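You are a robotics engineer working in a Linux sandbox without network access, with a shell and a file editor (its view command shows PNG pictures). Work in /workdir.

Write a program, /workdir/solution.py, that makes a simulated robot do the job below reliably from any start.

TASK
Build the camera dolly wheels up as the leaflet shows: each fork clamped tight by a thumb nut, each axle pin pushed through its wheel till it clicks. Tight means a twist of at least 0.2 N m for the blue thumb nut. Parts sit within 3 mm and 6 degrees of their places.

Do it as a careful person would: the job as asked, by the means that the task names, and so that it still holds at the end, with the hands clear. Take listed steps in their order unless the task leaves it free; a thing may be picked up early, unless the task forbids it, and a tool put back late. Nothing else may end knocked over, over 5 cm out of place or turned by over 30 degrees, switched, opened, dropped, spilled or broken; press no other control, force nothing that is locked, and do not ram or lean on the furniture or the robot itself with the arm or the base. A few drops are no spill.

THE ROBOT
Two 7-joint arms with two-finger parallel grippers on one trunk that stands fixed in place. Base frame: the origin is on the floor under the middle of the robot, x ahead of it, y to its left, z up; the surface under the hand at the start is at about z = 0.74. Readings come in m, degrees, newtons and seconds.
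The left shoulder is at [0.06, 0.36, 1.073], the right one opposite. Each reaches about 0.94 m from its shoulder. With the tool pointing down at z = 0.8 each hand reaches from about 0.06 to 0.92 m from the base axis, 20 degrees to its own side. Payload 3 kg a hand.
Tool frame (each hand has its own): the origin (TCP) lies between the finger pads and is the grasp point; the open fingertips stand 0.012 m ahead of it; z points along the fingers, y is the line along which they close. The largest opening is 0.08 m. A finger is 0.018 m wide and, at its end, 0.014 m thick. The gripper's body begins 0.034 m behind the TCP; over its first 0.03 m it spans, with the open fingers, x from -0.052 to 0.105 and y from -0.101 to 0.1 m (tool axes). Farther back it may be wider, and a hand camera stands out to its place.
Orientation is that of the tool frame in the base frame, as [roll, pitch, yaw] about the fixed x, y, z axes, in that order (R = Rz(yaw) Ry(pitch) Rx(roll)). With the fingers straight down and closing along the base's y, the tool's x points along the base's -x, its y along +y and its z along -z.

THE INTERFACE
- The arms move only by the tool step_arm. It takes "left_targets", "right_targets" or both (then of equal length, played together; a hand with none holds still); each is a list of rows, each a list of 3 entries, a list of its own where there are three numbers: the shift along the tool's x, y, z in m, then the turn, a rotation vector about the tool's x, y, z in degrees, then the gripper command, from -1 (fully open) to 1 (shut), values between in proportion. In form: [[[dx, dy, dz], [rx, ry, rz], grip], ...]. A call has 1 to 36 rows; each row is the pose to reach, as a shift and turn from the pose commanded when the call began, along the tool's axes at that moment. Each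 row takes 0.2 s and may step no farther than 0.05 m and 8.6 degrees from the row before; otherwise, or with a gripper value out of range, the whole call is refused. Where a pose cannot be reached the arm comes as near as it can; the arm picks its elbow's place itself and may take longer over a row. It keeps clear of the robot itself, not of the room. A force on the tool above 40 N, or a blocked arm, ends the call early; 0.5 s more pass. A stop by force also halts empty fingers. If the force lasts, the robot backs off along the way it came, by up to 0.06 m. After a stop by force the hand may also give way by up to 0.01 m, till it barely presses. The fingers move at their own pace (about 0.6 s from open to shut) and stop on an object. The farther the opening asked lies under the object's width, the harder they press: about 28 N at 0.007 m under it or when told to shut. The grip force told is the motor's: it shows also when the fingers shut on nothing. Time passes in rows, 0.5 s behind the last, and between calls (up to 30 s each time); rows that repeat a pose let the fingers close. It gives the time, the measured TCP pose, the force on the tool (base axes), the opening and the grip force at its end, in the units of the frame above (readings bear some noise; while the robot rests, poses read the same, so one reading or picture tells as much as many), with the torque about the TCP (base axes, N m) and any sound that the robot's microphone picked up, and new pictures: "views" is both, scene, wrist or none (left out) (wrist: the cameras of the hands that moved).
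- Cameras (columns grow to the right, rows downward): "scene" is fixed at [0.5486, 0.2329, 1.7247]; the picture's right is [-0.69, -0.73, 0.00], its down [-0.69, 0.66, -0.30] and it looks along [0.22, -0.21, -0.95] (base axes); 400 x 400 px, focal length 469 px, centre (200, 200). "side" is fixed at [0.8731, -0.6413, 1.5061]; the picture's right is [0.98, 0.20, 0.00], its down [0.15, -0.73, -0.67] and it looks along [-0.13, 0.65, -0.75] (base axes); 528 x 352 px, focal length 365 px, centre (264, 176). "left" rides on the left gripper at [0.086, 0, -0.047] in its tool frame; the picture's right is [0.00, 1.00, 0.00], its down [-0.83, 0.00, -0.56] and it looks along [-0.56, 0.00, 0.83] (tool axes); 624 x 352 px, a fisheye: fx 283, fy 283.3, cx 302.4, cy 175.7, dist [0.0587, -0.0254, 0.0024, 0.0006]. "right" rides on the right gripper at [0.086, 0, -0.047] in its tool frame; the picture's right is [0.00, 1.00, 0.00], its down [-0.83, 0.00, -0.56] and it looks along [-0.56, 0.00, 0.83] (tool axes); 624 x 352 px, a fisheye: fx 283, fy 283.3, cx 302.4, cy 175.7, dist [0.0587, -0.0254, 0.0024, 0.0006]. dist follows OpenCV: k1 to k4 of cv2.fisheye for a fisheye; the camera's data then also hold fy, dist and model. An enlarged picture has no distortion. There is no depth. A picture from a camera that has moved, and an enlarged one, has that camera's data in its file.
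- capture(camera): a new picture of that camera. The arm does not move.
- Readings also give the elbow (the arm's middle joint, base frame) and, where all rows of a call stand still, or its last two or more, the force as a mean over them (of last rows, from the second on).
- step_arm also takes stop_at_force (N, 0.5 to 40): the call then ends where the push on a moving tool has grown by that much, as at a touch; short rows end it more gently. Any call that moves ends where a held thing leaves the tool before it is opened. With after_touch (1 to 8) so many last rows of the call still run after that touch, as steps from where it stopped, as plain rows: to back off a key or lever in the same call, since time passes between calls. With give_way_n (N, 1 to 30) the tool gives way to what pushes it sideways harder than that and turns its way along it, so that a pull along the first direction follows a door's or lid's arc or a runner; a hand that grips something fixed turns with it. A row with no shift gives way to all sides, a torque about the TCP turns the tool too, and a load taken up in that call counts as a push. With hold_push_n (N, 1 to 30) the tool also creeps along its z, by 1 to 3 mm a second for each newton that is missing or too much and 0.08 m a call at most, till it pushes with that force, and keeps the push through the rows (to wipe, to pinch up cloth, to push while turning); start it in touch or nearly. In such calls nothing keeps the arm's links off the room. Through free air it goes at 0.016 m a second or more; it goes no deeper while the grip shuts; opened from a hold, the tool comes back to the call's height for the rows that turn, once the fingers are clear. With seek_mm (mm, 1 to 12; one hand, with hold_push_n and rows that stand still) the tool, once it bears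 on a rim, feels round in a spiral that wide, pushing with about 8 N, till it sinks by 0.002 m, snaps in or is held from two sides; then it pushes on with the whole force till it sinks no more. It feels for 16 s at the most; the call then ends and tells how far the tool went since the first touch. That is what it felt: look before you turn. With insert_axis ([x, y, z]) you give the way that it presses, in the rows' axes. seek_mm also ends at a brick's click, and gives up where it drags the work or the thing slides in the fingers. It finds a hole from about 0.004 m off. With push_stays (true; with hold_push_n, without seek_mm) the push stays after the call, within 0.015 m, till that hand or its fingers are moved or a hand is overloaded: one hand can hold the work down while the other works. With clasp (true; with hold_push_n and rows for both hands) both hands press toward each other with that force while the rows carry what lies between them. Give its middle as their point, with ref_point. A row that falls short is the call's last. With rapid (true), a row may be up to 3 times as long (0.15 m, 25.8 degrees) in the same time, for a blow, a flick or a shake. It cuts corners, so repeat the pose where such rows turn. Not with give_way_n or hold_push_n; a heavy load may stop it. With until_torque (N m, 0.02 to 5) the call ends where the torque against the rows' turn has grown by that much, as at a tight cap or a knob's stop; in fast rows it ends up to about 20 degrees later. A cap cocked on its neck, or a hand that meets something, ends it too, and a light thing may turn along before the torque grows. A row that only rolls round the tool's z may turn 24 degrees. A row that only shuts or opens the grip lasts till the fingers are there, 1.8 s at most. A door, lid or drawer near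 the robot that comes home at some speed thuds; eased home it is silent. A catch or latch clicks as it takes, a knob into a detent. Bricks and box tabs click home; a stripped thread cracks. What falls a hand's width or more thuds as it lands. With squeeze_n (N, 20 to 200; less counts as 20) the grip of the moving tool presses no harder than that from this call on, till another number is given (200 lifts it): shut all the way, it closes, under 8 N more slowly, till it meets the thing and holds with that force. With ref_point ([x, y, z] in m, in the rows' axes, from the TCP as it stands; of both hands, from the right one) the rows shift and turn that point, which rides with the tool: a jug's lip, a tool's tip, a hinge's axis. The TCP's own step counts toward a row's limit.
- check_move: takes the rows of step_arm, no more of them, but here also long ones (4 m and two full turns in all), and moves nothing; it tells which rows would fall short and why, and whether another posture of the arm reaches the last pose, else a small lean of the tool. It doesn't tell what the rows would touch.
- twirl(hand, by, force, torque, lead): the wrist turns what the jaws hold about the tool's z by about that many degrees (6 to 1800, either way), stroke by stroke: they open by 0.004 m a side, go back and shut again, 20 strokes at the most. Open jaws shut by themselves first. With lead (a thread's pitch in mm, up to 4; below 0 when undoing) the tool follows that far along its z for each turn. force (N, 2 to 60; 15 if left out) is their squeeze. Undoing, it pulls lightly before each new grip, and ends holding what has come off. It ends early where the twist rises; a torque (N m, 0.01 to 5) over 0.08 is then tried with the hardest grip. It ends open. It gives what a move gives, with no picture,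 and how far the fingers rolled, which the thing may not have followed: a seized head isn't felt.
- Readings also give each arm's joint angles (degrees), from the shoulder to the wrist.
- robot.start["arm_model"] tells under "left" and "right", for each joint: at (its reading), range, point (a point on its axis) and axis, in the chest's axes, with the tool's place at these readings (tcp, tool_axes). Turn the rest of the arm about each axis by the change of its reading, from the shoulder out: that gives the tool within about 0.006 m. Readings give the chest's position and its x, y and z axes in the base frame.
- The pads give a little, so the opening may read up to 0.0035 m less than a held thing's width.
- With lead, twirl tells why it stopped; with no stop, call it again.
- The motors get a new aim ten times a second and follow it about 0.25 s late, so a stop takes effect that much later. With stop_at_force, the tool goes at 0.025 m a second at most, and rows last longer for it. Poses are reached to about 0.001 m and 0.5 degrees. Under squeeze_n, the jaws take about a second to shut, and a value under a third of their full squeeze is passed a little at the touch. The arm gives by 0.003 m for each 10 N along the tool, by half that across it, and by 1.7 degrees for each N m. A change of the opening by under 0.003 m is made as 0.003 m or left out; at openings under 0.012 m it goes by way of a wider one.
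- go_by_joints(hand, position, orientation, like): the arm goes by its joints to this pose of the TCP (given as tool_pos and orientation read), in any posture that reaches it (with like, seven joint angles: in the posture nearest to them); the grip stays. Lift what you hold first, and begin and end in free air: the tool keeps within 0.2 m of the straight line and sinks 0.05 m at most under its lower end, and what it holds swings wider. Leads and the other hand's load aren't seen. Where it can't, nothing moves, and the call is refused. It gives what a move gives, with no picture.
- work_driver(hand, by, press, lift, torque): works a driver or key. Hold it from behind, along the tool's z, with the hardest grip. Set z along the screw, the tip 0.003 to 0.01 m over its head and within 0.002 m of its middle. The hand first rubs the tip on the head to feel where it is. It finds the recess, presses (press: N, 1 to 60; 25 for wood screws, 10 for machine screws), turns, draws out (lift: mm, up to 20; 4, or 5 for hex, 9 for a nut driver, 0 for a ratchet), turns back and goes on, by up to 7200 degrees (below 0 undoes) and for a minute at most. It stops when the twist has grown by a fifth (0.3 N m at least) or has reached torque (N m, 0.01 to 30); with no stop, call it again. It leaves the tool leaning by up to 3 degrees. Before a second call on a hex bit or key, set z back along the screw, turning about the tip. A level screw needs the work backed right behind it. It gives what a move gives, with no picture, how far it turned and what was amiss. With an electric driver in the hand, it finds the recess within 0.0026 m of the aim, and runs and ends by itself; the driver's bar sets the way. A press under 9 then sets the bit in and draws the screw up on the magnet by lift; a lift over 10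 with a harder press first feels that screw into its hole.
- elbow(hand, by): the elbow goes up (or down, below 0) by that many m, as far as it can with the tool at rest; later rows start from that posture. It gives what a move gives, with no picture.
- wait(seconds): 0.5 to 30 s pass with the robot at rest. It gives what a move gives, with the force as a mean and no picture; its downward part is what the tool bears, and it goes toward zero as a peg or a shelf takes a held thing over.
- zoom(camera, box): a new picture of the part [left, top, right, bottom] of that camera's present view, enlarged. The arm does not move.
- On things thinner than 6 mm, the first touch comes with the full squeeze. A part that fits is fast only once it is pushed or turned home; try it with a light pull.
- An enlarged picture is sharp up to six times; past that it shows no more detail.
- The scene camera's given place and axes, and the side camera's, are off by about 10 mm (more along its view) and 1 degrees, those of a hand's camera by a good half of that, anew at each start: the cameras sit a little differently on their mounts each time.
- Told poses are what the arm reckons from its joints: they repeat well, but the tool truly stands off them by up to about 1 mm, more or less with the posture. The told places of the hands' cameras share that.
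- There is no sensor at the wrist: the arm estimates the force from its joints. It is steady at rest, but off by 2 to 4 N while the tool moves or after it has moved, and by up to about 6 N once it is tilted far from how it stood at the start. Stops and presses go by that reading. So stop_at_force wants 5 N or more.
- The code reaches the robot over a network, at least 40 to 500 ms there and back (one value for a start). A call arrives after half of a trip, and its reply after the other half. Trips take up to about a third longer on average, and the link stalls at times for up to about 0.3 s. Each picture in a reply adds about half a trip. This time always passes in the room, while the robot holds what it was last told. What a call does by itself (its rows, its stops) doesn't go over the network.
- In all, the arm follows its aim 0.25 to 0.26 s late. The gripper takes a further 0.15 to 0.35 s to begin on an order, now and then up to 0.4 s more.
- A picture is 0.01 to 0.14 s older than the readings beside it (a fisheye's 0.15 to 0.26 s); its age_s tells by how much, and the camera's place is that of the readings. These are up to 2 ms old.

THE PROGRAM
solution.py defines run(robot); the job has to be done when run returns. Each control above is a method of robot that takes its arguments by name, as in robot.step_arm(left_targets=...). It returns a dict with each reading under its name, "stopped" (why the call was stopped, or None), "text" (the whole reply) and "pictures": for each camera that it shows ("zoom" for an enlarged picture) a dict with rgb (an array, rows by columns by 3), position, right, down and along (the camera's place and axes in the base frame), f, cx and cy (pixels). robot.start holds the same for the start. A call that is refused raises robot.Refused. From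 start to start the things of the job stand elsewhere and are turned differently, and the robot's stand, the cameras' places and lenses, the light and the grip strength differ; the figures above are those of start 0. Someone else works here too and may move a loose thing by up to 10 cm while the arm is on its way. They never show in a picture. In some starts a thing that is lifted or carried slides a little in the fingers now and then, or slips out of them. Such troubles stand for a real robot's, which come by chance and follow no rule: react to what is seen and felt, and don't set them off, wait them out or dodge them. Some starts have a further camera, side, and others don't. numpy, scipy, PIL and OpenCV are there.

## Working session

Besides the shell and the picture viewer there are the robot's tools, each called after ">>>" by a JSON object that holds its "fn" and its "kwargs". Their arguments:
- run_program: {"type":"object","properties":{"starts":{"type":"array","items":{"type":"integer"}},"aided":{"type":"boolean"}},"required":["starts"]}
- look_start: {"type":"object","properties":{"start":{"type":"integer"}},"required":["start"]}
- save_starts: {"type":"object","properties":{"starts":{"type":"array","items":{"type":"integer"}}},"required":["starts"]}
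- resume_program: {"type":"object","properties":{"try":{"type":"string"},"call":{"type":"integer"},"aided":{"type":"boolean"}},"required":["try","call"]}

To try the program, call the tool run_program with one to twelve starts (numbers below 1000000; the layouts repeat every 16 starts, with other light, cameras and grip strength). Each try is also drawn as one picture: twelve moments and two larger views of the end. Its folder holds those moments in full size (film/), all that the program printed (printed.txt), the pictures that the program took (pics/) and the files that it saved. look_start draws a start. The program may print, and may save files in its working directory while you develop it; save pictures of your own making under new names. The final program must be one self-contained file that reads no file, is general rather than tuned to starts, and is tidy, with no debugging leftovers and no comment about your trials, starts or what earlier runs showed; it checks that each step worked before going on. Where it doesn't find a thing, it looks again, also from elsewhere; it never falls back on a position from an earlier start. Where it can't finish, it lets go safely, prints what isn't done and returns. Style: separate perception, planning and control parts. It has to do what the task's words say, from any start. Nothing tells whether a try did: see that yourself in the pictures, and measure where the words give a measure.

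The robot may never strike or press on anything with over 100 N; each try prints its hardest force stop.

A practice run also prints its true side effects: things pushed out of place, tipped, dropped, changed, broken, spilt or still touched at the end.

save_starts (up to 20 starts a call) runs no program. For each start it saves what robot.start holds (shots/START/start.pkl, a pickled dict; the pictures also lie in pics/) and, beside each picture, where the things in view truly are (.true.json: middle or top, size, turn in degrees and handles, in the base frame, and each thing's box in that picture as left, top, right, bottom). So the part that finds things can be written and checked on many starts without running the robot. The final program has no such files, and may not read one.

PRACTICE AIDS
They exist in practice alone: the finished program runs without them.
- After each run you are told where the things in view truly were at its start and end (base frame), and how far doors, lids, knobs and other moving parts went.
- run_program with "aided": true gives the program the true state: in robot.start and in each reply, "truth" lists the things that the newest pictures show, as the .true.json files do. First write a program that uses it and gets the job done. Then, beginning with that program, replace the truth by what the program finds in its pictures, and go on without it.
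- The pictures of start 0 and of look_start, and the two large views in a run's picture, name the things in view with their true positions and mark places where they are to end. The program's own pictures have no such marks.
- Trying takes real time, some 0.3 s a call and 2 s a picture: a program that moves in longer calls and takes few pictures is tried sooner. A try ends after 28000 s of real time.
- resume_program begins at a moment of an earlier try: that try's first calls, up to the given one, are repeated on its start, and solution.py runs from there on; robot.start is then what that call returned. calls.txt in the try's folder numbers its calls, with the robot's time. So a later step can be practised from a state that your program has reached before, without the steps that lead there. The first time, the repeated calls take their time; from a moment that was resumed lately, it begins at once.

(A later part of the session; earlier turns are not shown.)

```bash
cd /workdir && cat src/35_drag.py src/40_control.py
```

```text
# ----------------------------------------------------------------------------------------------
# Planning: drawing the deck or a rack within reach
# ----------------------------------------------------------------------------------------------

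DRAG_RADIUS = 130.0
NEAREST_DECK_X = 665.0
REACH_MARGIN = 15.0
RACK_PULL = 30.0
WORK_SPOTS = ((0, 0, 19), (SLOT_X, 0, 30), (WALLS[-1] + PIN_SHAFT + 20, 0, 38))

Pull = namedtuple("Pull", "cost arm site grip width shift in_the_way")


def site_excess(deck, site, arm):
    """By how much the work at a site lies beyond an arm's reach."""
    return max(arm.reach.excess(tool_pose(spot, 0)) for spot in apply(deck @ site.offset, WORK_SPOTS))


def own_arm(deck, site, arms):
    """The arm on the side to which a site's fork points."""
    return max(arms, key=lambda arm: arm.reach.sign * (deck @ site.offset)[1, 0])


def least_excess(deck, sites, arms):
    """By how much the nearest of these sites lies beyond the reach of its own arm."""
    return min(site_excess(deck, site, own_arm(deck, site, arms)) for site in sites)


def dragged(deck, site, shift, steps=5):
    """The deck's poses as it is pulled along a straight line: it swings about a stud, not about a fork."""
    poses, stud = [], site.offset[:3, 3] * (1, 1, 0)
    for _ in range(steps):
        lever, step = deck[:3, :3] @ stud, shift / steps
        swing = np.degrees((lever[0] * step[1] - lever[1] * step[0]) / (DRAG_RADIUS ** 2 + lever @ lever))
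        deck = pose(deck[:3, 3] + lever + step, yaw_of(deck) + swing * ("nut" not in site.parts)) @ pose(-stud)
        poses.append(deck)
    return poses


def intrusion(decks, points, margin):
    """How far the deck, grown by a margin, runs into a set of points."""
    depths = [(np.add(DECK_HALF, margin) - np.abs(apply(inverse(deck), points)[:, :2])).min(1) for deck in decks]
    return np.max(depths, initial=0.0)


def handles(site):
    """The grips by which the deck can be pulled at a site, and the width that they hold."""
    if "nut" not in site.parts:
        return [tool_pose((0, 0, 17.5), heading) for heading in (0, 180)], 2 * STUD_RADIUS
    if "pin" not in site.parts:
        return GRIPS["fork"], WIDTHS["fork"]
    return [pin_clamp(0, heading) for heading in (90, -90)], WIDTHS["fork"] + PIN_HEAD


def next_pull(bench, arms, kind):
    """The pull that best brings the sites within reach while the deck runs into little."""
    loose = [(other, part, apply(part, SHAPES[other].points[::4])) for other in STEPS for part in bench.loose[other]
             if other not in RACKS]
    racks, at_present, pulls = bench.rack_points()[::3], least_excess(bench.deck, bench.due(kind), arms), []
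    for site, shift in itertools.product(bench.sites, itertools.product(range(-168, 49, 12), range(-84, 85, 12))):
        shift, (grips, width) = np.r_[shift, 0.0], handles(site)
        tools = [(arm, grip, bench.seat(site) @ grip) for arm in arms for grip in grips]
        holds = [(arm.reach.twist(tool) / 60 + max(0, -arm.reach.sign * tool[1, 3]) / 10, arm, grip)
                 for arm, grip, tool in tools if arm.reach.allows(tool, shifted(tool, shift))]
        decks = dragged(bench.deck, site, shift) if holds else None
        if not holds or decks[-1][0, 3] < NEAREST_DECK_X:
            continue
        short = {other: least_excess(decks[-1], [other], arms) + REACH_MARGIN for other in bench.sites}
        still_short = min(short[other] for other in bench.due(kind))
        if still_short - REACH_MARGIN > at_present - 5:
            continue
        depths = [(intrusion(decks, points, 8), other, part) for other, part, points in loose]
        cost, arm, grip = cheapest(holds)
        cost += sum(25 + excess / 2 for excess in short.values() if excess > 0) + np.linalg.norm(shift) / 10
        cost += 3 * sum(depth for depth, _, _ in depths) + 10 * intrusion(decks, racks, 4)
        cost += 0.3 * sum(intrusion(decks[-1:], points, 45) for _, _, points in loose)
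        askew = abs(yaw_of(decks[-1]) - 90)
        cost += 0.4 * askew + 0.1 * max(0, askew - 20) ** 2 + (still_short > 0) * (150 + 3 * still_short)
        pulls.append(Pull(cost, arm, site, grip, width, shift, [entry[1:] for entry in depths if entry[0] > 14]))
    return cheapest(pulls)


def stands_too_far(bench, arms, kind, part):
    """Whether a part stands in a rack that has not been pulled yet, too far out for any grasp."""
    return (kind in RACKS and is_at_rest(kind, part) and not any(share_rack(part, pin) for pin in bench.pulled_pins)
            and all(arm.reach.excess(tool_pose(part[:3, 3], 0)) > 0 for arm in arms)
            and not any(mounting_grasps(bench, arm.reach, kind, part) for arm in arms))


def next_rack_pull(bench, arms, kind):
    """The cheapest way to draw a rack nearer whose parts stand too far out: the cost, the arm and a pin in it."""
    far = [part for part in bench.loose[kind] if stands_too_far(bench, arms, kind, part)]
    pins = [pin for pin in bench.loose["pin"] if is_at_rest("pin", pin) and any(share_rack(pin, part) for part in far)]
    return cheapest((grasp.cost, arm, pin) for arm, pin in itertools.product(arms, pins)
                    for grasp in mounting_grasps(bench, arm.reach, "pin", pin))


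# ----------------------------------------------------------------------------------------------
# Control
# ----------------------------------------------------------------------------------------------

CLEAR_Z = 811.0
FULL_OPENING = 80.0
TOUCH_N = 8.0
BRISK_ROLL = 25.7

Load = namedtuple("Load", "kind grip width")


class Mishap(Exception):
    """A step went wrong in a way that a fresh look and another go may mend."""


class Arm:
    """One arm with its gripper and its camera."""

    def __init__(self, robot, side):
        self.robot, self.side = robot, side
        self.reach = Reach(1 if side == "left" else -1)
        self.lens = robot.start["pictures"][side]
        self.mount = NOMINAL_MOUNT
        self.grip = -1.0
        self.load = None
        self.clicks = 0
        self._read(robot.start)
        self.came_from = self.tool

    def _read(self, reply):
        rotation = Rotation.from_euler("xyz", reply[self.side + "_orientation"], degrees=True).as_matrix()
        self.tool = pose(1000 * np.array(reply[self.side + "_tool_pos"]), rotation=rotation)
        self.width = 1000 * reply[self.side + "_width"]
        self.squeeze = reply[self.side + "_grasp_force"]
        self.wrist = reply[self.side + "_joint angles"][6]
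        self.stopped = reply.get("stopped")
        self.clicks += bool(re.search("heard:.*(snap|click)", reply.get("text", "")))

    def _call(self, control, **arguments):
        try:
            return getattr(self.robot, control)(**arguments)
        except self.robot.Refused as refusal:
            raise Mishap(f"the robot refused a call: {refusal}") from refusal

    def play(self, steps, **options):
        """Runs one call of steps, each from the pose commanded now; true if nothing stopped it."""
        rows = [[np.divide(step[:3], 1000).tolist(), np.array(step[3:], float).tolist(), self.grip] for step in steps]
        self.came_from = self.tool
        self._read(self._call("step_arm", **{self.side + "_targets": rows}, views="none", **options))
        if self.load and self.width < 4:
            kind, self.load = self.load.kind, None
            raise Mishap(f"a {kind} slipped from the fingers")
        return not self.stopped

    def follow(self, poses, **options):
        """Runs through poses and comes to rest at the last; true if nothing stopped it."""
        poses, start = list(poses) + [poses[-1]], self.tool
        for first in range(0, len(poses), 20):
            batch = poses[first:first + 20]
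            if not self.play([difference(start, frame) for frame in batch], **options):
                return False
            if not within(self.tool, batch[-1], 10.0, 7.0):
                raise Mishap(f"the {self.side} arm fell short of its aim")
            start = batch[-1]
        return True

    def move(self, *targets, stride=35.0):
        """Straight lines through free air."""
        if not self.follow(self.reach.path([self.tool, *targets], min(stride, 25.0) if self.load else stride)):
            raise Mishap(f"the {self.side} arm was stopped: {self.stopped}")

    def hang(self, tool):
        """How far the fingers, or what they hold, reach below the tool's point."""
        bottom = lowest(self.load.kind, tool @ inverse(self.load.grip)) if self.load else np.inf
        return max(20.0, tool[2, 3] - bottom)

    def travel(self, target, height=CLEAR_Z):
        """Up till everything passes over a height, across, and down to the target."""
        ends = [] if within(self.tool, target, 15.0, 20.0) else [self.tool, target]
        self.move(*[shifted(end, max(0.0, height + self.hang(end) - end[2, 3]) * Z) for end in ends], target)

    def feel(self, target, force=TOUCH_N):
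        """Slowly along a line till the target or a touch; how far short of the target it ended."""
        self.follow(self.reach.path([self.tool, target], 4.0), stop_at_force=force)
        return np.linalg.norm(target[:3, 3] - self.tool[:3, 3])

    def seek(self):
        """Feels round for a hole with what the fingers hold."""
        self.play([np.zeros(6)] * 2, hold_push_n=TOUCH_N, seek_mm=3)

    def lift(self, height):
        self.move(shifted(self.tool, height * Z), stride=15.0)

    def preshape(self, opening):
        """Sets the opening that the jaws take during the next move."""
        self.grip = float(np.clip(1 - 2 * opening / FULL_OPENING, -1, 1))

    def jaws(self, opening):
        self.preshape(opening)
        self.play([np.zeros(6)] * 2)

    def let_go(self):
        """Opens just enough and draws the fingers back."""
        self.load = None
        self.jaws(max(self.width + 10, 20))
        self.move(self.tool @ pose(-40 * Z), stride=15.0)

    def roll_left(self, way):
        """How far the wrist can still roll, clockwise (1) or back (-1)."""
        return ROLL_SPAN + way * self.reach.sign * (self.wrist - ROLL_MIDDLE)

    def spin(self, way, **limit):
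        """Rolls the hand briskly along a thread, clockwise (1) or back (-1), as far as it goes; the angle."""
        step = way * BRISK_ROLL * np.array([0, 0, THREAD_PITCH / 360, 0, 0, 1])
        count, before = int(self.roll_left(way) // BRISK_ROLL), self.wrist
        if count > 0 and not self.play([step * (k + 1) for k in range(count)], rapid=True, **limit):
            if "torque" not in self.stopped:
                raise Mishap(f"the {self.side} arm was stopped: {self.stopped}")
        return abs(self.wrist - before)

    def park(self):
        self.travel(tool_pose((520, 400 * self.reach.sign, 960), 0), height=880)

    def aimed(self, point, distance, heading, lean):
        """The tool pose from which the camera looks straight at a point; headings count toward the other arm."""
        tool = tool_pose((0, 0, 0), -self.reach.sign * heading, lean)
        return shifted(tool, point - apply(tool @ self.mount, distance * Z))

    def look(self, point, radius):
        """An enlarged view of what lies within a radius of a point."""
        local = apply(inverse(self.tool @ self.mount), point)
        size = np.array(self.lens["rgb"].shape[1::-1])
        half = int(np.clip(self.lens["f"] * np.arctan2(radius, np.linalg.norm(local)), 50, size[1] // 2 - 1))
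        centre = np.clip(lens_project(self.lens, local).astype(int), half, size - half)
        reply = self._call("zoom", camera=self.side, box=np.r_[centre - half, centre + half].tolist())
        return View(reply["pictures"]["zoom"], self.tool, self.mount, self.width)
```

```bash
cd /workdir && cat src/60_job.py
```

```text
# ----------------------------------------------------------------------------------------------
# The job: handling
# ----------------------------------------------------------------------------------------------

HOVER_CHANGES = ((0, 0, 0), (-6, 14, -8), (6, -14, -16), (0, 0, -25))
NUT_GRIP_Z = 21.0
NUT_OPENING = WIDTHS["nut"] + 8
STROKE_ADVANCE = THREAD_PITCH * 10 * BRISK_ROLL / 360
TIGHT_NM = 0.2
FIRM_GRIP_N = 36.0
PIN_STANDOUT = 14.0
PIN_PUSH_N = 15.0


class Fitter:
    """Takes parts up and mounts them."""

    def __init__(self, lookout):
        self.lookout, self.bench = lookout, lookout.bench

    @contextmanager
    def trying(self, tool):
        """Remembers a pose of the hand if it leads to a mishap, so that another is chosen next."""
        try:
            yield
        except Mishap:
            self.bench.failed_poses.append(tool)
            raise

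    def hover_over(self, arm, grasp):
        self.lookout.use(arm).preshape(grasp.width + GAPE)
        with self.trying(grasp.tool):
            arm.travel(grasp.tool @ pose(-LOOK_HEIGHT * Z))

    def grab(self, arm, tool, width, name):
        """Goes down round a thing and shuts the fingers on it."""
        arm.move(tool @ pose(-28 * Z))
        if arm.feel(tool) > 3 and arm.feel(tool) > 3:
            raise Mishap(f"the fingers met something on the way to a {name}")
        arm.jaws(0)
        if abs(arm.width - width) > 4:
            raise Mishap(f"the fingers missed a {name}")

    def seize(self, arm, kind, part, choices):
        """Grips a loose part by the best of the grasps that a function lists for its pose; the pose and the grasp."""
        grasp = cheapest(choices(part))
        for _ in range(3):
            self.hover_over(arm, grasp)
            part = self.lookout.refind(arm, kind, part)
            planned, grasp = grasp, cheapest(choices(part))
            if not grasp:
                raise Mishap(f"a {kind} cannot be grasped as it lies")
            if within(planned.tool, grasp.tool, 10.0, 20.0):
                break
        else:
            self.hover_over(arm, grasp)
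        with self.trying(grasp.tool):
            self.grab(arm, grasp.tool, grasp.width, kind)
        return part, grasp

    def take(self, arm, kind, part, choices):
        part, grasp = self.seize(arm, kind, part, choices)
        self.bench.forget(kind, part)
        arm.load = Load(kind, grasp.grip @ pose(difference(grasp.tool, arm.tool)[:3] * (1, 0, 1)), grasp.width)
        arm.lift(32)

    def lay_down(self, arm):
        """Lays the held part on a free spot of the table."""
        bench, kind = self.bench, arm.load.kind
        users = [own_arm(bench.deck, site, self.lookout.arms) for site in bench.sites if kind not in site.parts]
        place = spare_place(bench, arm, users or [arm])
        if not place:
            raise Mishap(f"there is no room to lay a {kind} down")
        with self.trying(place[1]):
            arm.travel(shifted(place[1], 25 * Z))
        arm.feel(shifted(place[1], -4 * Z))
        arm.let_go()

    def bring(self, arm, site):
        """Carries the held part near its site and looks at both; the tool's pose that would seat the part."""
        bench, kind = self.bench, arm.load.kind
        for attempt, change in enumerate(HOVER_CHANGES):
            placing = cheapest(placings(arm.reach, kind, bench.seat(site, kind), arm.load.grip))
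            if not placing:
                raise Mishap(f"the {site.name} site is out of reach")
            spin = pose(yaw=placing[1])
            arm.travel(bench.seat(site, kind) @ spin @ arm.load.grip @ pose(np.add(HOVERS[kind], change)))
            if self.lookout.locate_load_and_site(arm, site):
                tool = bench.seat(site, kind) @ spin @ arm.load.grip
                if lean_of(tool) > 12:
                    raise Mishap(f"the {kind} has swung in the fingers")
                return tool
            if attempt % 2 == 0:
                self.lookout.find_deck()
        if site.parts == ["fork"]:
            site.parts.pop()
        raise Mishap(f"the {site.name} site was not seen")

    def set_down(self, arm, site, rest, start, allowance, seek=False):
        """Lowers the held part from a height over where it is to rest till it bears there."""
        for _ in range(3):
            tool = shifted(self.bring(arm, site), rest * Z)
            arm.move(shifted(tool, (start + 6) * Z))
            arm.move(shifted(tool, start * Z))
            arm.feel(shifted(tool, -4 * Z))
            if seek and arm.tool[2, 3] - tool[2, 3] > allowance:
                arm.seek()
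            if arm.tool[2, 3] - tool[2, 3] <= allowance:
                return
            arm.lift(tool[2, 3] + start + 6 - arm.tool[2, 3])
        raise Mishap(f"the {arm.load.kind} does not go into its seat at the {site.name} site")

    def place_fork(self, arm, site):
        self.set_down(arm, site, 0, STUD_HEIGHT + 2, 1.8, seek=True)

    def finish_fork(self, arm, site):
        step = np.abs(self.lookout.inspect(arm, site, "fork"))
        if step[2] > 2 or step[3:5].max() > 2.5 or step[:2].max() > 12 or step[5] > 8:
            raise Mishap(f"the fork is not seated at the {site.name} site")

    def place_nut(self, arm, site):
        """Sets the nut on its stud and starts it on the thread."""
        self.set_down(arm, site, STUD_HEIGHT - NUT_SEAT_Z, 3, 1.8)
        stud, start = pose(self.bench.seat(site)[:3, 3]), shifted(arm.tool, -1.5 * Z)
        turns = [pose(-THREAD_PITCH * angle / 360 * Z, -angle) for angle in np.arange(0, max(arm.roll_left(1), 1), 7.5)]
        arm.follow([stud @ step @ inverse(stud) @ start for step in turns])

    def finish_nut(self, arm, site):
        """Screws the nut down till its twist has been felt and it is seen on its seat."""
        felt = False
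        for rounds in range(4):
            height = self.lookout.inspect(arm, site, "nut")[2]
            if height < 1.5 and (felt or rounds > 1):
                if not felt:
                    print(f"The nut at the {site.name} site is as tight as the pads get it; its twist was not felt.")
                return
            self.grab_nut(arm, site)
            felt = self.screw_nut(arm, height)
            arm.lift(40)
        raise Mishap(f"the nut at the {site.name} site does not get down to its seat")

    def grab_nut(self, arm, site):
        """Takes hold of the nut on its stud, with the wrist wound back."""
        place = apply(self.bench.seat(site, "nut"), NUT_GRIP_Z * Z)
        tool = tool_pose(place, arm.reach.middle_heading(pose(place)) + ROLL_SPAN - 5)
        arm.preshape(NUT_OPENING + 1)
        arm.travel(tool @ pose(-32 * Z))
        self.grab(arm, tool, WIDTHS["nut"], "nut")

    def screw_nut(self, arm, height):
        """Runs the nut down from a height and tightens it; whether it then withstands the twist that is asked for.

        The pads slip on a seated nut and each stroke takes it a little farther, so a weak grip needs more of them.
        The torque reading is noisy, so only two strokes in a row that end at their very start count as proof.
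        """
        strokes = (height + 1) / STROKE_ADVANCE + 2 + max(0.0, FIRM_GRIP_N - arm.squeeze) / 3
        for _ in range(int(np.ceil(strokes))):
            self.turn_nut(arm)
        withstood = 0
        for _ in range(6):
            withstood = withstood + 1 if self.turn_nut(arm, until_torque=TIGHT_NM) < BRISK_ROLL else 0
            if withstood == 2:
                return True
        return False

    def turn_nut(self, arm, **limit):
        """One stroke of the wrist with the nut between the fingers, and back with them open; its angle."""
        arm.jaws(0)
        if abs(arm.width - WIDTHS["nut"]) > 4:
            raise Mishap("the fingers lost a nut")
        angle = arm.spin(1, **limit)
        arm.jaws(NUT_OPENING)
        arm.spin(-1)
        return angle

    def place_wheel(self, arm, site):
        self.set_down(arm, site, 0, FORK_TOP + WHEEL_RADIUS - AXLE_Z + 2, 5)

    def finish_wheel(self, arm, site):
        if np.abs(self.lookout.inspect(arm, site, "wheel")[:3]).max() > 3:
            raise Mishap(f"the wheel does not lie in its fork at the {site.name} site")

    def place_pin(self, arm, site):
        """Pushes the pin into fork and wheel from outside, as far as it slides freely.

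        A pin that misses the hole shoves the deck, so a deep push that has moved nothing also proves the aim.
        """
        last_deep = None
        for _ in range(4):
            tool, outward = self.bring(arm, site), self.bench.seat(site)[:3, 0]
            proven = last_deep is not None and within(last_deep, tool, 6.5, 4.0)
            start = shifted(tool, (PIN_SHAFT + 10) * outward)
            arm.move(shifted(start, 45 * Z), start)
            arm.move(shifted(tool, (PIN_SHAFT + 3) * outward))
            deep = arm.feel(shifted(tool, PIN_STANDOUT * outward), PIN_PUSH_N) < 6
            if deep and (proven or self.lookout.pin_has_entered(arm, site)):
                return
            last_deep = tool if deep else None
            arm.move(start, shifted(start, 45 * Z), stride=15.0)
        raise Mishap(f"the pin does not go into the fork at the {site.name} site")

    def finish_pin(self, arm, site):
        """Presses the pin on till its click has been heard and its head is seen against the fork."""
        clicks = arm.clicks
        for rounds in range(5):
            step = self.lookout.inspect(arm, site, "pin")
            if step[0] < 1.0 and (arm.clicks > clicks or rounds > 1):
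                if arm.clicks == clicks:
                    print(f"The pin at the {site.name} site is as far in as it goes; its click was not heard.")
                return
            if step[2] < -2.0:
                self.level_pin(arm, site, step)
            else:
                self.squeeze_pin(arm, site, step[0])
        raise Mishap(f"the pin at the {site.name} site does not click home")

    def level_pin(self, arm, site, step):
        """Takes hold of a pin that hangs by its tip, levels it and pushes it farther in."""
        seat, grip = self.bench.seat(site, "pin"), GRIPS["pin"][0]
        arm.preshape(WIDTHS["pin"] + GAPE)
        arm.travel(nudged(seat, step) @ grip @ pose(-LOOK_HEIGHT * Z))
        self.grab(arm, nudged(seat, step) @ grip, WIDTHS["pin"], "pin")
        arm.move(seat @ pose(step[0] * X) @ grip, stride=3.0)
        arm.feel(seat @ pose(PIN_STANDOUT * X) @ grip, PIN_PUSH_N)
        arm.let_go()

    def squeeze_pin(self, arm, site, proud):
        """Presses a pin home between one finger on its head and one behind the fork."""
        seat = self.bench.seat(site)
        tool = seat @ pin_clamp(proud, 90 * np.sign(wrapped(heading_of(arm.tool) - yaw_of(seat))))
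        arm.jaws(FULL_OPENING)
        arm.move(shifted(tool, 25 * Z))
        if arm.feel(tool) > 3 and arm.feel(tool) > 3:
            raise Mishap("the fingers met something on the way to a pin")
        arm.preshape(0)
        arm.follow([shifted(arm.tool, -share * proud / 2 * seat[:3, 0]) for share in (0, 0, 0.3, 0.6, 1, 1, 1, 1)])
        arm.jaws(0)
        arm.let_go()

    def draw_deck(self, pull):
        """Pulls the deck over the table by one of its studs or forks."""
        bench, arm, site = self.bench, self.lookout.use(pull.arm), pull.site
        arm.preshape(pull.width + GAPE + 3)
        arm.travel(bench.seat(site) @ pull.grip @ pose(-LOOK_HEIGHT * Z))
        if not self.lookout.locate_site(arm.look(apply(bench.seat(site), (25, 0, 10)), 75), site):
            raise Mishap("the deck is no longer where it was")
        self.grab(arm, bench.seat(site) @ pull.grip, pull.width, "stud")
        arm.move(shifted(arm.tool, pull.shift + 2 * unit(pull.shift)), stride=10.0)
        bench.deck = dragged(bench.deck, site, pull.shift)[-1]
        arm.let_go()
        self.lookout.find_deck()

    def draw_rack(self, arm, pin):
        """Pulls a rack a little nearer by a pin that lies in its notch."""
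        pin, _ = self.seize(arm, "pin", pin, partial(mounting_grasps, self.bench, arm.reach, "pin"))
        shift = -RACK_PULL * np.sign(pin[0, 1]) * pin[:3, 1]
        self.bench.pulled_pins.append(pin)
        self.bench.move_rack(pin, shift)
        arm.move(shifted(arm.tool, shift), stride=5.0)
        arm.let_go()


# ----------------------------------------------------------------------------------------------
# The job: the leaflet's steps in order
# ----------------------------------------------------------------------------------------------

PATIENCE = 16


class Job:
    def __init__(self, robot):
        self.arms = [Arm(robot, side) for side in ("left", "right")]
        self.bench = Bench()
        self.lookout = Lookout(self.arms, self.bench)
        self.fitter = Fitter(self.lookout)
        self.spots = [np.array([750.0, 0.0, TABLE_Z])]

    def note_spots(self):
        """Notes where the hand in use has just been, as the likeliest places of a part that goes missing."""
        here, before = (tool[:3, 3] for tool in (self.lookout.active.tool, self.lookout.active.came_from))
        self.spots = [here + min(50, np.linalg.norm(before - here)) * unit(before - here), here, (here + before) / 2]

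    def mount(self, arm, kind, part, site):
        def choices(frame):
            return grasps_for(self.bench, arm.reach, kind, site, mounting_grasps(self.bench, arm.reach, kind, frame))

        self.fitter.take(arm, kind, part, choices)
        getattr(self.fitter, "place_" + kind)(arm, site)
        arm.let_go()
        self.finish(arm, kind, site)

    def finish(self, arm, kind, site):
        site.begun = False
        getattr(self.fitter, "finish_" + kind)(self.lookout.use(arm), site)
        site.parts.append(kind)

    def shift(self, kind, parts):
        """Lays one of these parts down again: upright, out of the way and within reach."""
        plan = next_shift(self.bench, self.arms, kind, parts)
        if not plan:
            for part in parts:
                self.bench.forget(kind, part)
                self.bench.vanished.append((kind, part))
            raise Mishap(f"no {kind} can be grasped")
        _, arm, part = plan
        self.fitter.take(arm, kind, part, partial(any_grasps, self.bench, arm.reach, kind))
        self.fitter.lay_down(arm)
        self.note_spots()

    def make_way(self, kind):
        """Draws the deck nearer if no site that is due is within reach, else lays a part down better."""
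        bench, arms = self.bench, self.arms
        if least_excess(bench.deck, bench.due(kind), arms) > -2 * REACH_DOUBT:
            pull = next_pull(bench, arms, kind)
            if not pull:
                raise Mishap("the deck cannot be drawn within reach")
            if pull.in_the_way:
                self.shift(pull.in_the_way[0][0], [pull.in_the_way[0][1]])
            else:
                self.fitter.draw_deck(pull)
        else:
            awkward = [part for part in bench.loose[kind]
                       if not any(mounting_grasps(bench, arm.reach, kind, part) for arm in arms)]
            self.shift(kind, awkward or bench.loose[kind])

    def advance(self):
        """Does the one thing that is next; false if a part is nowhere to be found."""
        bench = self.bench
        for kind in filter(bench.lacks, STEPS):
            return self.lookout.search(kind, self.spots) or self.lookout.search(kind, self.spots)
        kind = next(filter(bench.due, STEPS))
        begun = [site for site in bench.due(kind) if site.begun]
        if begun:
            self.finish(own_arm(bench.deck, begun[0], self.arms), kind, begun[0])
        elif pull := next_rack_pull(bench, self.arms, kind):
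            self.fitter.draw_rack(*pull[1:])
        elif move := next_move(bench, self.arms, kind, self.lookout.active):
            self.mount(move[1], kind, *move[2:])
        else:
            self.make_way(kind)
        return True

    def free_hand(self):
        """Lays down or lets go what the hand in use holds, and raises it."""
        arm = self.lookout.active
        if arm.load:
            arm.lift(max(0.0, CLEAR_Z + arm.hang(arm.tool) - arm.tool[2, 3]))
            self.fitter.lay_down(arm)
            self.note_spots()
        elif arm.squeeze > 5 and arm.width > 4:
            arm.let_go()
        elif arm.tool[2, 3] < CLEAR_Z + 20:
            arm.move(arm.tool @ pose(-30 * Z), stride=15.0)

    def build(self):
        """Works through the steps for as long as it gets on."""
        shaken, most, idle = False, 0, 0
        while any(map(self.bench.due, STEPS)) and idle < PATIENCE:
            try:
                if shaken:
                    self.free_hand()
                    self.lookout.find_deck()
                shaken = False
                if not self.advance():
                    return
            except Mishap as mishap:
                print(f"Looking again: {mishap}.")
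                if not shaken:
                    self.note_spots()
                shaken = True
            count = len(self.bench.mounted())
            most, idle = max(most, count), 0 if count > most else idle + 1

    def withdraw(self):
        for action in (self.free_hand, self.lookout.active.park):
            try:
                action()
            except Mishap as mishap:
                print(f"While withdrawing, {mishap}.")


def run(robot):
    job = Job(robot)
    try:
        job.lookout.survey()
        job.build()
    except Mishap as mishap:
        print(f"Giving up: {mishap}.")
    job.withdraw()
    for site in job.bench.sites:
        missing = [kind for kind in STEPS if kind not in site.parts]
        if missing:
            print(f"Not done at the {site.name} site: {', '.join(missing)}.")
```

```bash
cd /workdir && sed -n 545,600p runs/041_start77/log.txt | cut -c1-220; cat runs/041_start77/printed.txt | tail -20
```

```text
 767.1 #353     r 2  [ 757.2 -144.9  906.5] hd135/8 F [-1.3  0.1 -1.5] Tz 0.08 w79.6/0 j7 -102.2  
 767.1 #354 detect_stray p43 nut 13.2s 0.60[721.4 -84.6 750. ]/0/t0 0.62[722.8 -86.4 753.5]/0/t0
 784.7 #355     r 17  [ 651.9 -119.2  888.5] hd25/12 F [0.  0.3 0.5] Tz 0.02 w79.6/0 j7 -0.3  
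 784.7 #356 detect_stray p44 nut 17.0s 0.52[723.5 -85.5 750. ]/0/t0 0.57[719.6 -87.5 754.9]/24/t0
 784.7 #356 -> search True
 784.7 #356 ==== advance [2, 2, 2, 1] deck [700.8 -52. ] 101.2
 784.7 #356 == mount right nut [722.7 -86.3 743.5] far right
 784.7 #356 == seize right nut [722.7 -86.3 743.5] 
 804.7 #357     r 10  [723.6 -87.5 821.3] hd-22/1 F [-0.6 -1.6  0.3] Tz 0.14 w38.2/0 j7 41.7  
 804.7 #358 relocate p45 nut 0.69 [-0.8 -0.1 -1.3 -1.2 -0.6 -6. ] at [721.8 -86.3 742.2] -6.0 col1
 807.7 #359     r 3  [721.6 -85.5 786. ] hd-9/0 F [-1.  -0.9 -1.4] Tz 0.11 w38.2/0 j7 31.1  
 810.0 #360     r 8 stop_at_force=8.0 [721.4 -86.2 759.6] hd-9/0 F [-2.3 -0.6  2.7] Tz 0.28 w38.0/0 j7 31.0  
 811.5 #361     r 2  [721.6 -85.  759.9] hd-9/0 F [-1.3  1.2  1.7] Tz 0.13 w24.6/38 j7 31.1  
 813.0 #362     r 4  [721.7 -86.1 790.3] hd-9/1 F [-1.1 -1.  -3.4] Tz 0.3 w24.6/38 j7 31.2  
 813.0 #362 == place_nut right far right
 813.0 #362 == bring right far right
 817.9 #363     r 20  [747.9 -90.2 831.2] hd135/0 F [-1.5 -1.3 -1.1] Tz 0.08 w24.6/38 j7 -101.6  
 820.6 #364     r 10  [758.  -91.6 794.6] hd-169/0 F [-0.5 -0.3 -2.2] Tz 0.22 w24.6/38 j7 -154.7  
 820.6 #365 held_pose p46 nut 0.46 [ 0.   0.9  0.4 -0.   0.7 -0. ] at [757.8 -92.5 777.3] -169.1 col1
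 820.6 #365 relocate p46 fork 0.65 [ 0.6  0.7 -0.2 -0.   0.   0.4] at [770.1 -89.8 747.8] -78.3 
 822.8 #366     r 2  [770.  -89.  787.9] hd-168/1 F [-0.6 -0.7 -1.1] Tz 0.11 w24.6/38 j7 -157.1  
 823.9 #367     r 2  [770.9 -89.3 781.2] hd-169/1 F [-0.7 -0.2 -1.4] Tz 0.08 w24.6/38 j7 -157.1  
 825.2 #368     r 3 stop_at_force=8.0 [770.3 -88.2 773.6] hd-168/1 F [-0.8  0.2  0.7] Tz 0.17 w24.6/38 j7 -157.2  
 828.5 #369     r 20  [771.6 -90.1 771.7] hd110/1 F [-0.6 -1.5 -1.8] Tz 0.23 w24.6/38 j7 -81.1 stopped in row 14 (right hand): the force on the tool passed its limit at 40 N (the readings are from after the stop); the co
 829.8 #370     r 2  [771.7 -90.2 772.6] hd110/1 F [-0.6 -1.2 -1.9] Tz 0.18 w34.8/0 j7 -80.7  stops so far: 1, the hardest at 40 N
 831.3 #371     r 4  [772.4 -90.4 812.5] hd110/1 F [-0.6 -1.6 -2.3] Tz 0.19 w34.8/0 j7 -80.8  stops so far: 1, the hardest at 40 N
 831.3 #371 == finish_nut right far right
 834.4 #372     r 12  [ 791.4 -120.9  842.9] hd-168/0 F [-0.9  0.2 -1.2] Tz 0.07 w34.8/0 j7 -161.1  stops so far: 1, the hardest at 40 N
 834.4 #373 relocate p47 fork 0.89 [-1.4 -6.1 -0.   0.   0.  -0.1] at [763.9 -89.6 748. ] -78.4 
 834.4 #373 along_its_way p47 nut 0.16 [-0.3  0.1 -0.3 -0.  -0.1 -0. ]
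 840.3 #374     r 20  [ 765.7 -127.   843.3] hd28/1 F [-0.6 -1.3 -1.4] Tz 0.12 w34.8/0 j7 -7.6  stops so far: 1, the hardest at 40 N
 841.6 #375     r 3  [ 763.1 -128.   842.8] hd12/0 F [-1.3 -0.3 -0.5] Tz 0.14 w34.8/0 j7 7.1  stops so far: 1, the hardest at 40 N
 841.6 #376 relocate p48 fork 0.79 [-0.2 -0.3 -0.1 -0.  -0.  -0.1] at [763.5 -89.6 747.9] -78.5 
 841.6 #376 along_its_way p48 nut 0.24 [-0.1 -0.   5.2 -0.  -0.1 -0. ]
 843.9 #377     r 5  [ 762.9 -126.7  843.4] hd-18/0 F [-1.1 -1.4 -1.2] Tz 0.08 w34.8/0 j7 35.1  stops so far: 1, the hardest at 40 N
 843.9 #378 relocate p49 fork 0.87 [-0.   0.4 -0.1 -0.  -0.   0. ] at [763.9 -89.5 747.9] -78.4 
 843.9 #378 along_its_way p49 nut 0.30 [-0.   0.   5.7 -0.1  0.  -0. ]
 843.9 #378 !! finish_nut no nut is seen at the far right site
 843.9 #378 == free_hand
 843.9 #378 == find_deck
 846.7 #379     r 7  [635.4 -51.6 975. ] hd0/10 F [ 0.4 -1.1 -1. ] Tz 0.07 w79.6/0 j7 26.0  stops so far: 1, the hardest at 40 N
 846.7 #380 detect p50 deck 10.1s 0.43[696.7 -52.  747.9]/100/t0 0.17[831.  -42.3 748. ]/100/t0
 846.7 #380 relocate p50 marks 0.59 [ 0.3 -0.5 -0.2  0.   0.  -0.7] at [695.5 -52.1 739.8] 100.9 
 846.7 #380 relocate p50 marks 0.61 [ 0.4  1.2 -0.1  0.1  0.   0.2] at [695.5 -51.9 739.9] 100.6 
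 846.7 #380 relocate p50 marks 0.32 [15.9 15.  -0.1 -0.  -0.   0.1] at [813.3 -29.5 739.9] 100.8 
 846.7 #380 ==== advance [2, 2, 2, 1] deck [695.5 -51.9] 100.6
 846.7 #380 == search nut 
 846.7 #380 == likeliest_stray nut [ 763.1 -128.   842.8]
 860.5 #381     r 10  [ 748.1 -159.7  904.8] hd65/5 F [-0.4 -1.9 -1. ] Tz 0.08 w79.6/0 j7 -42.5  stops so far: 1, the hardest at 40 N
 860.5 #382 detect_stray p51 nut 15.4s 0.35[778.6 -79.2 750. ]/0/t0 0.48[773.1 -92.8 768.3]/11/t148
 877.5 #383     r 14  [730.7 -68.3 901.8] hd-30/0 F [-1.  -0.7 -1.3] Tz 0.1 w79.6/0 j7 51.3  stops so far: 1, the hardest at 40 N
 877.5 #384 detect_stray p52 nut 10.9s 0.33[782.9 -94.4 750. ]/0/t0 0.46[774.7 -89.4 763.2]/35/t152 0.34[786.7 -94.6 747.1]/60/t156
 877.5 #384 == likeliest_stray nut [ 762.9 -126.7  843.4]
 893.1 #385     r 20  [ 780.3 -143.   906.2] hd127/8 F [-2.7 -0.9 -2. ] Tz 0.02 w79.6/0 j7 -97.8  stops so far: 1, the hardest at 40 N
 894.2 #386     r 2  [ 782.7 -146.5  907.1] hd135/8 F [-1.3  0.2 -0.4] Tz -0.07 w79.6/0 j7 -105.4  stops so far: 1, the hardest at 40 N
 894.2 #387 detect_stray p53 nut 11.4s 0.29[773.7 -80.6 750. ]/0/t0 0.45[771.  -76.9 743.5]/-71/t165 0.37[774.2 -87.6 761.3]/23/t156
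Looking again: a nut slipped from the fingers.
Looking again: no nut is seen at the far right site.
Looking again: a nut slipped from the fingers.
```

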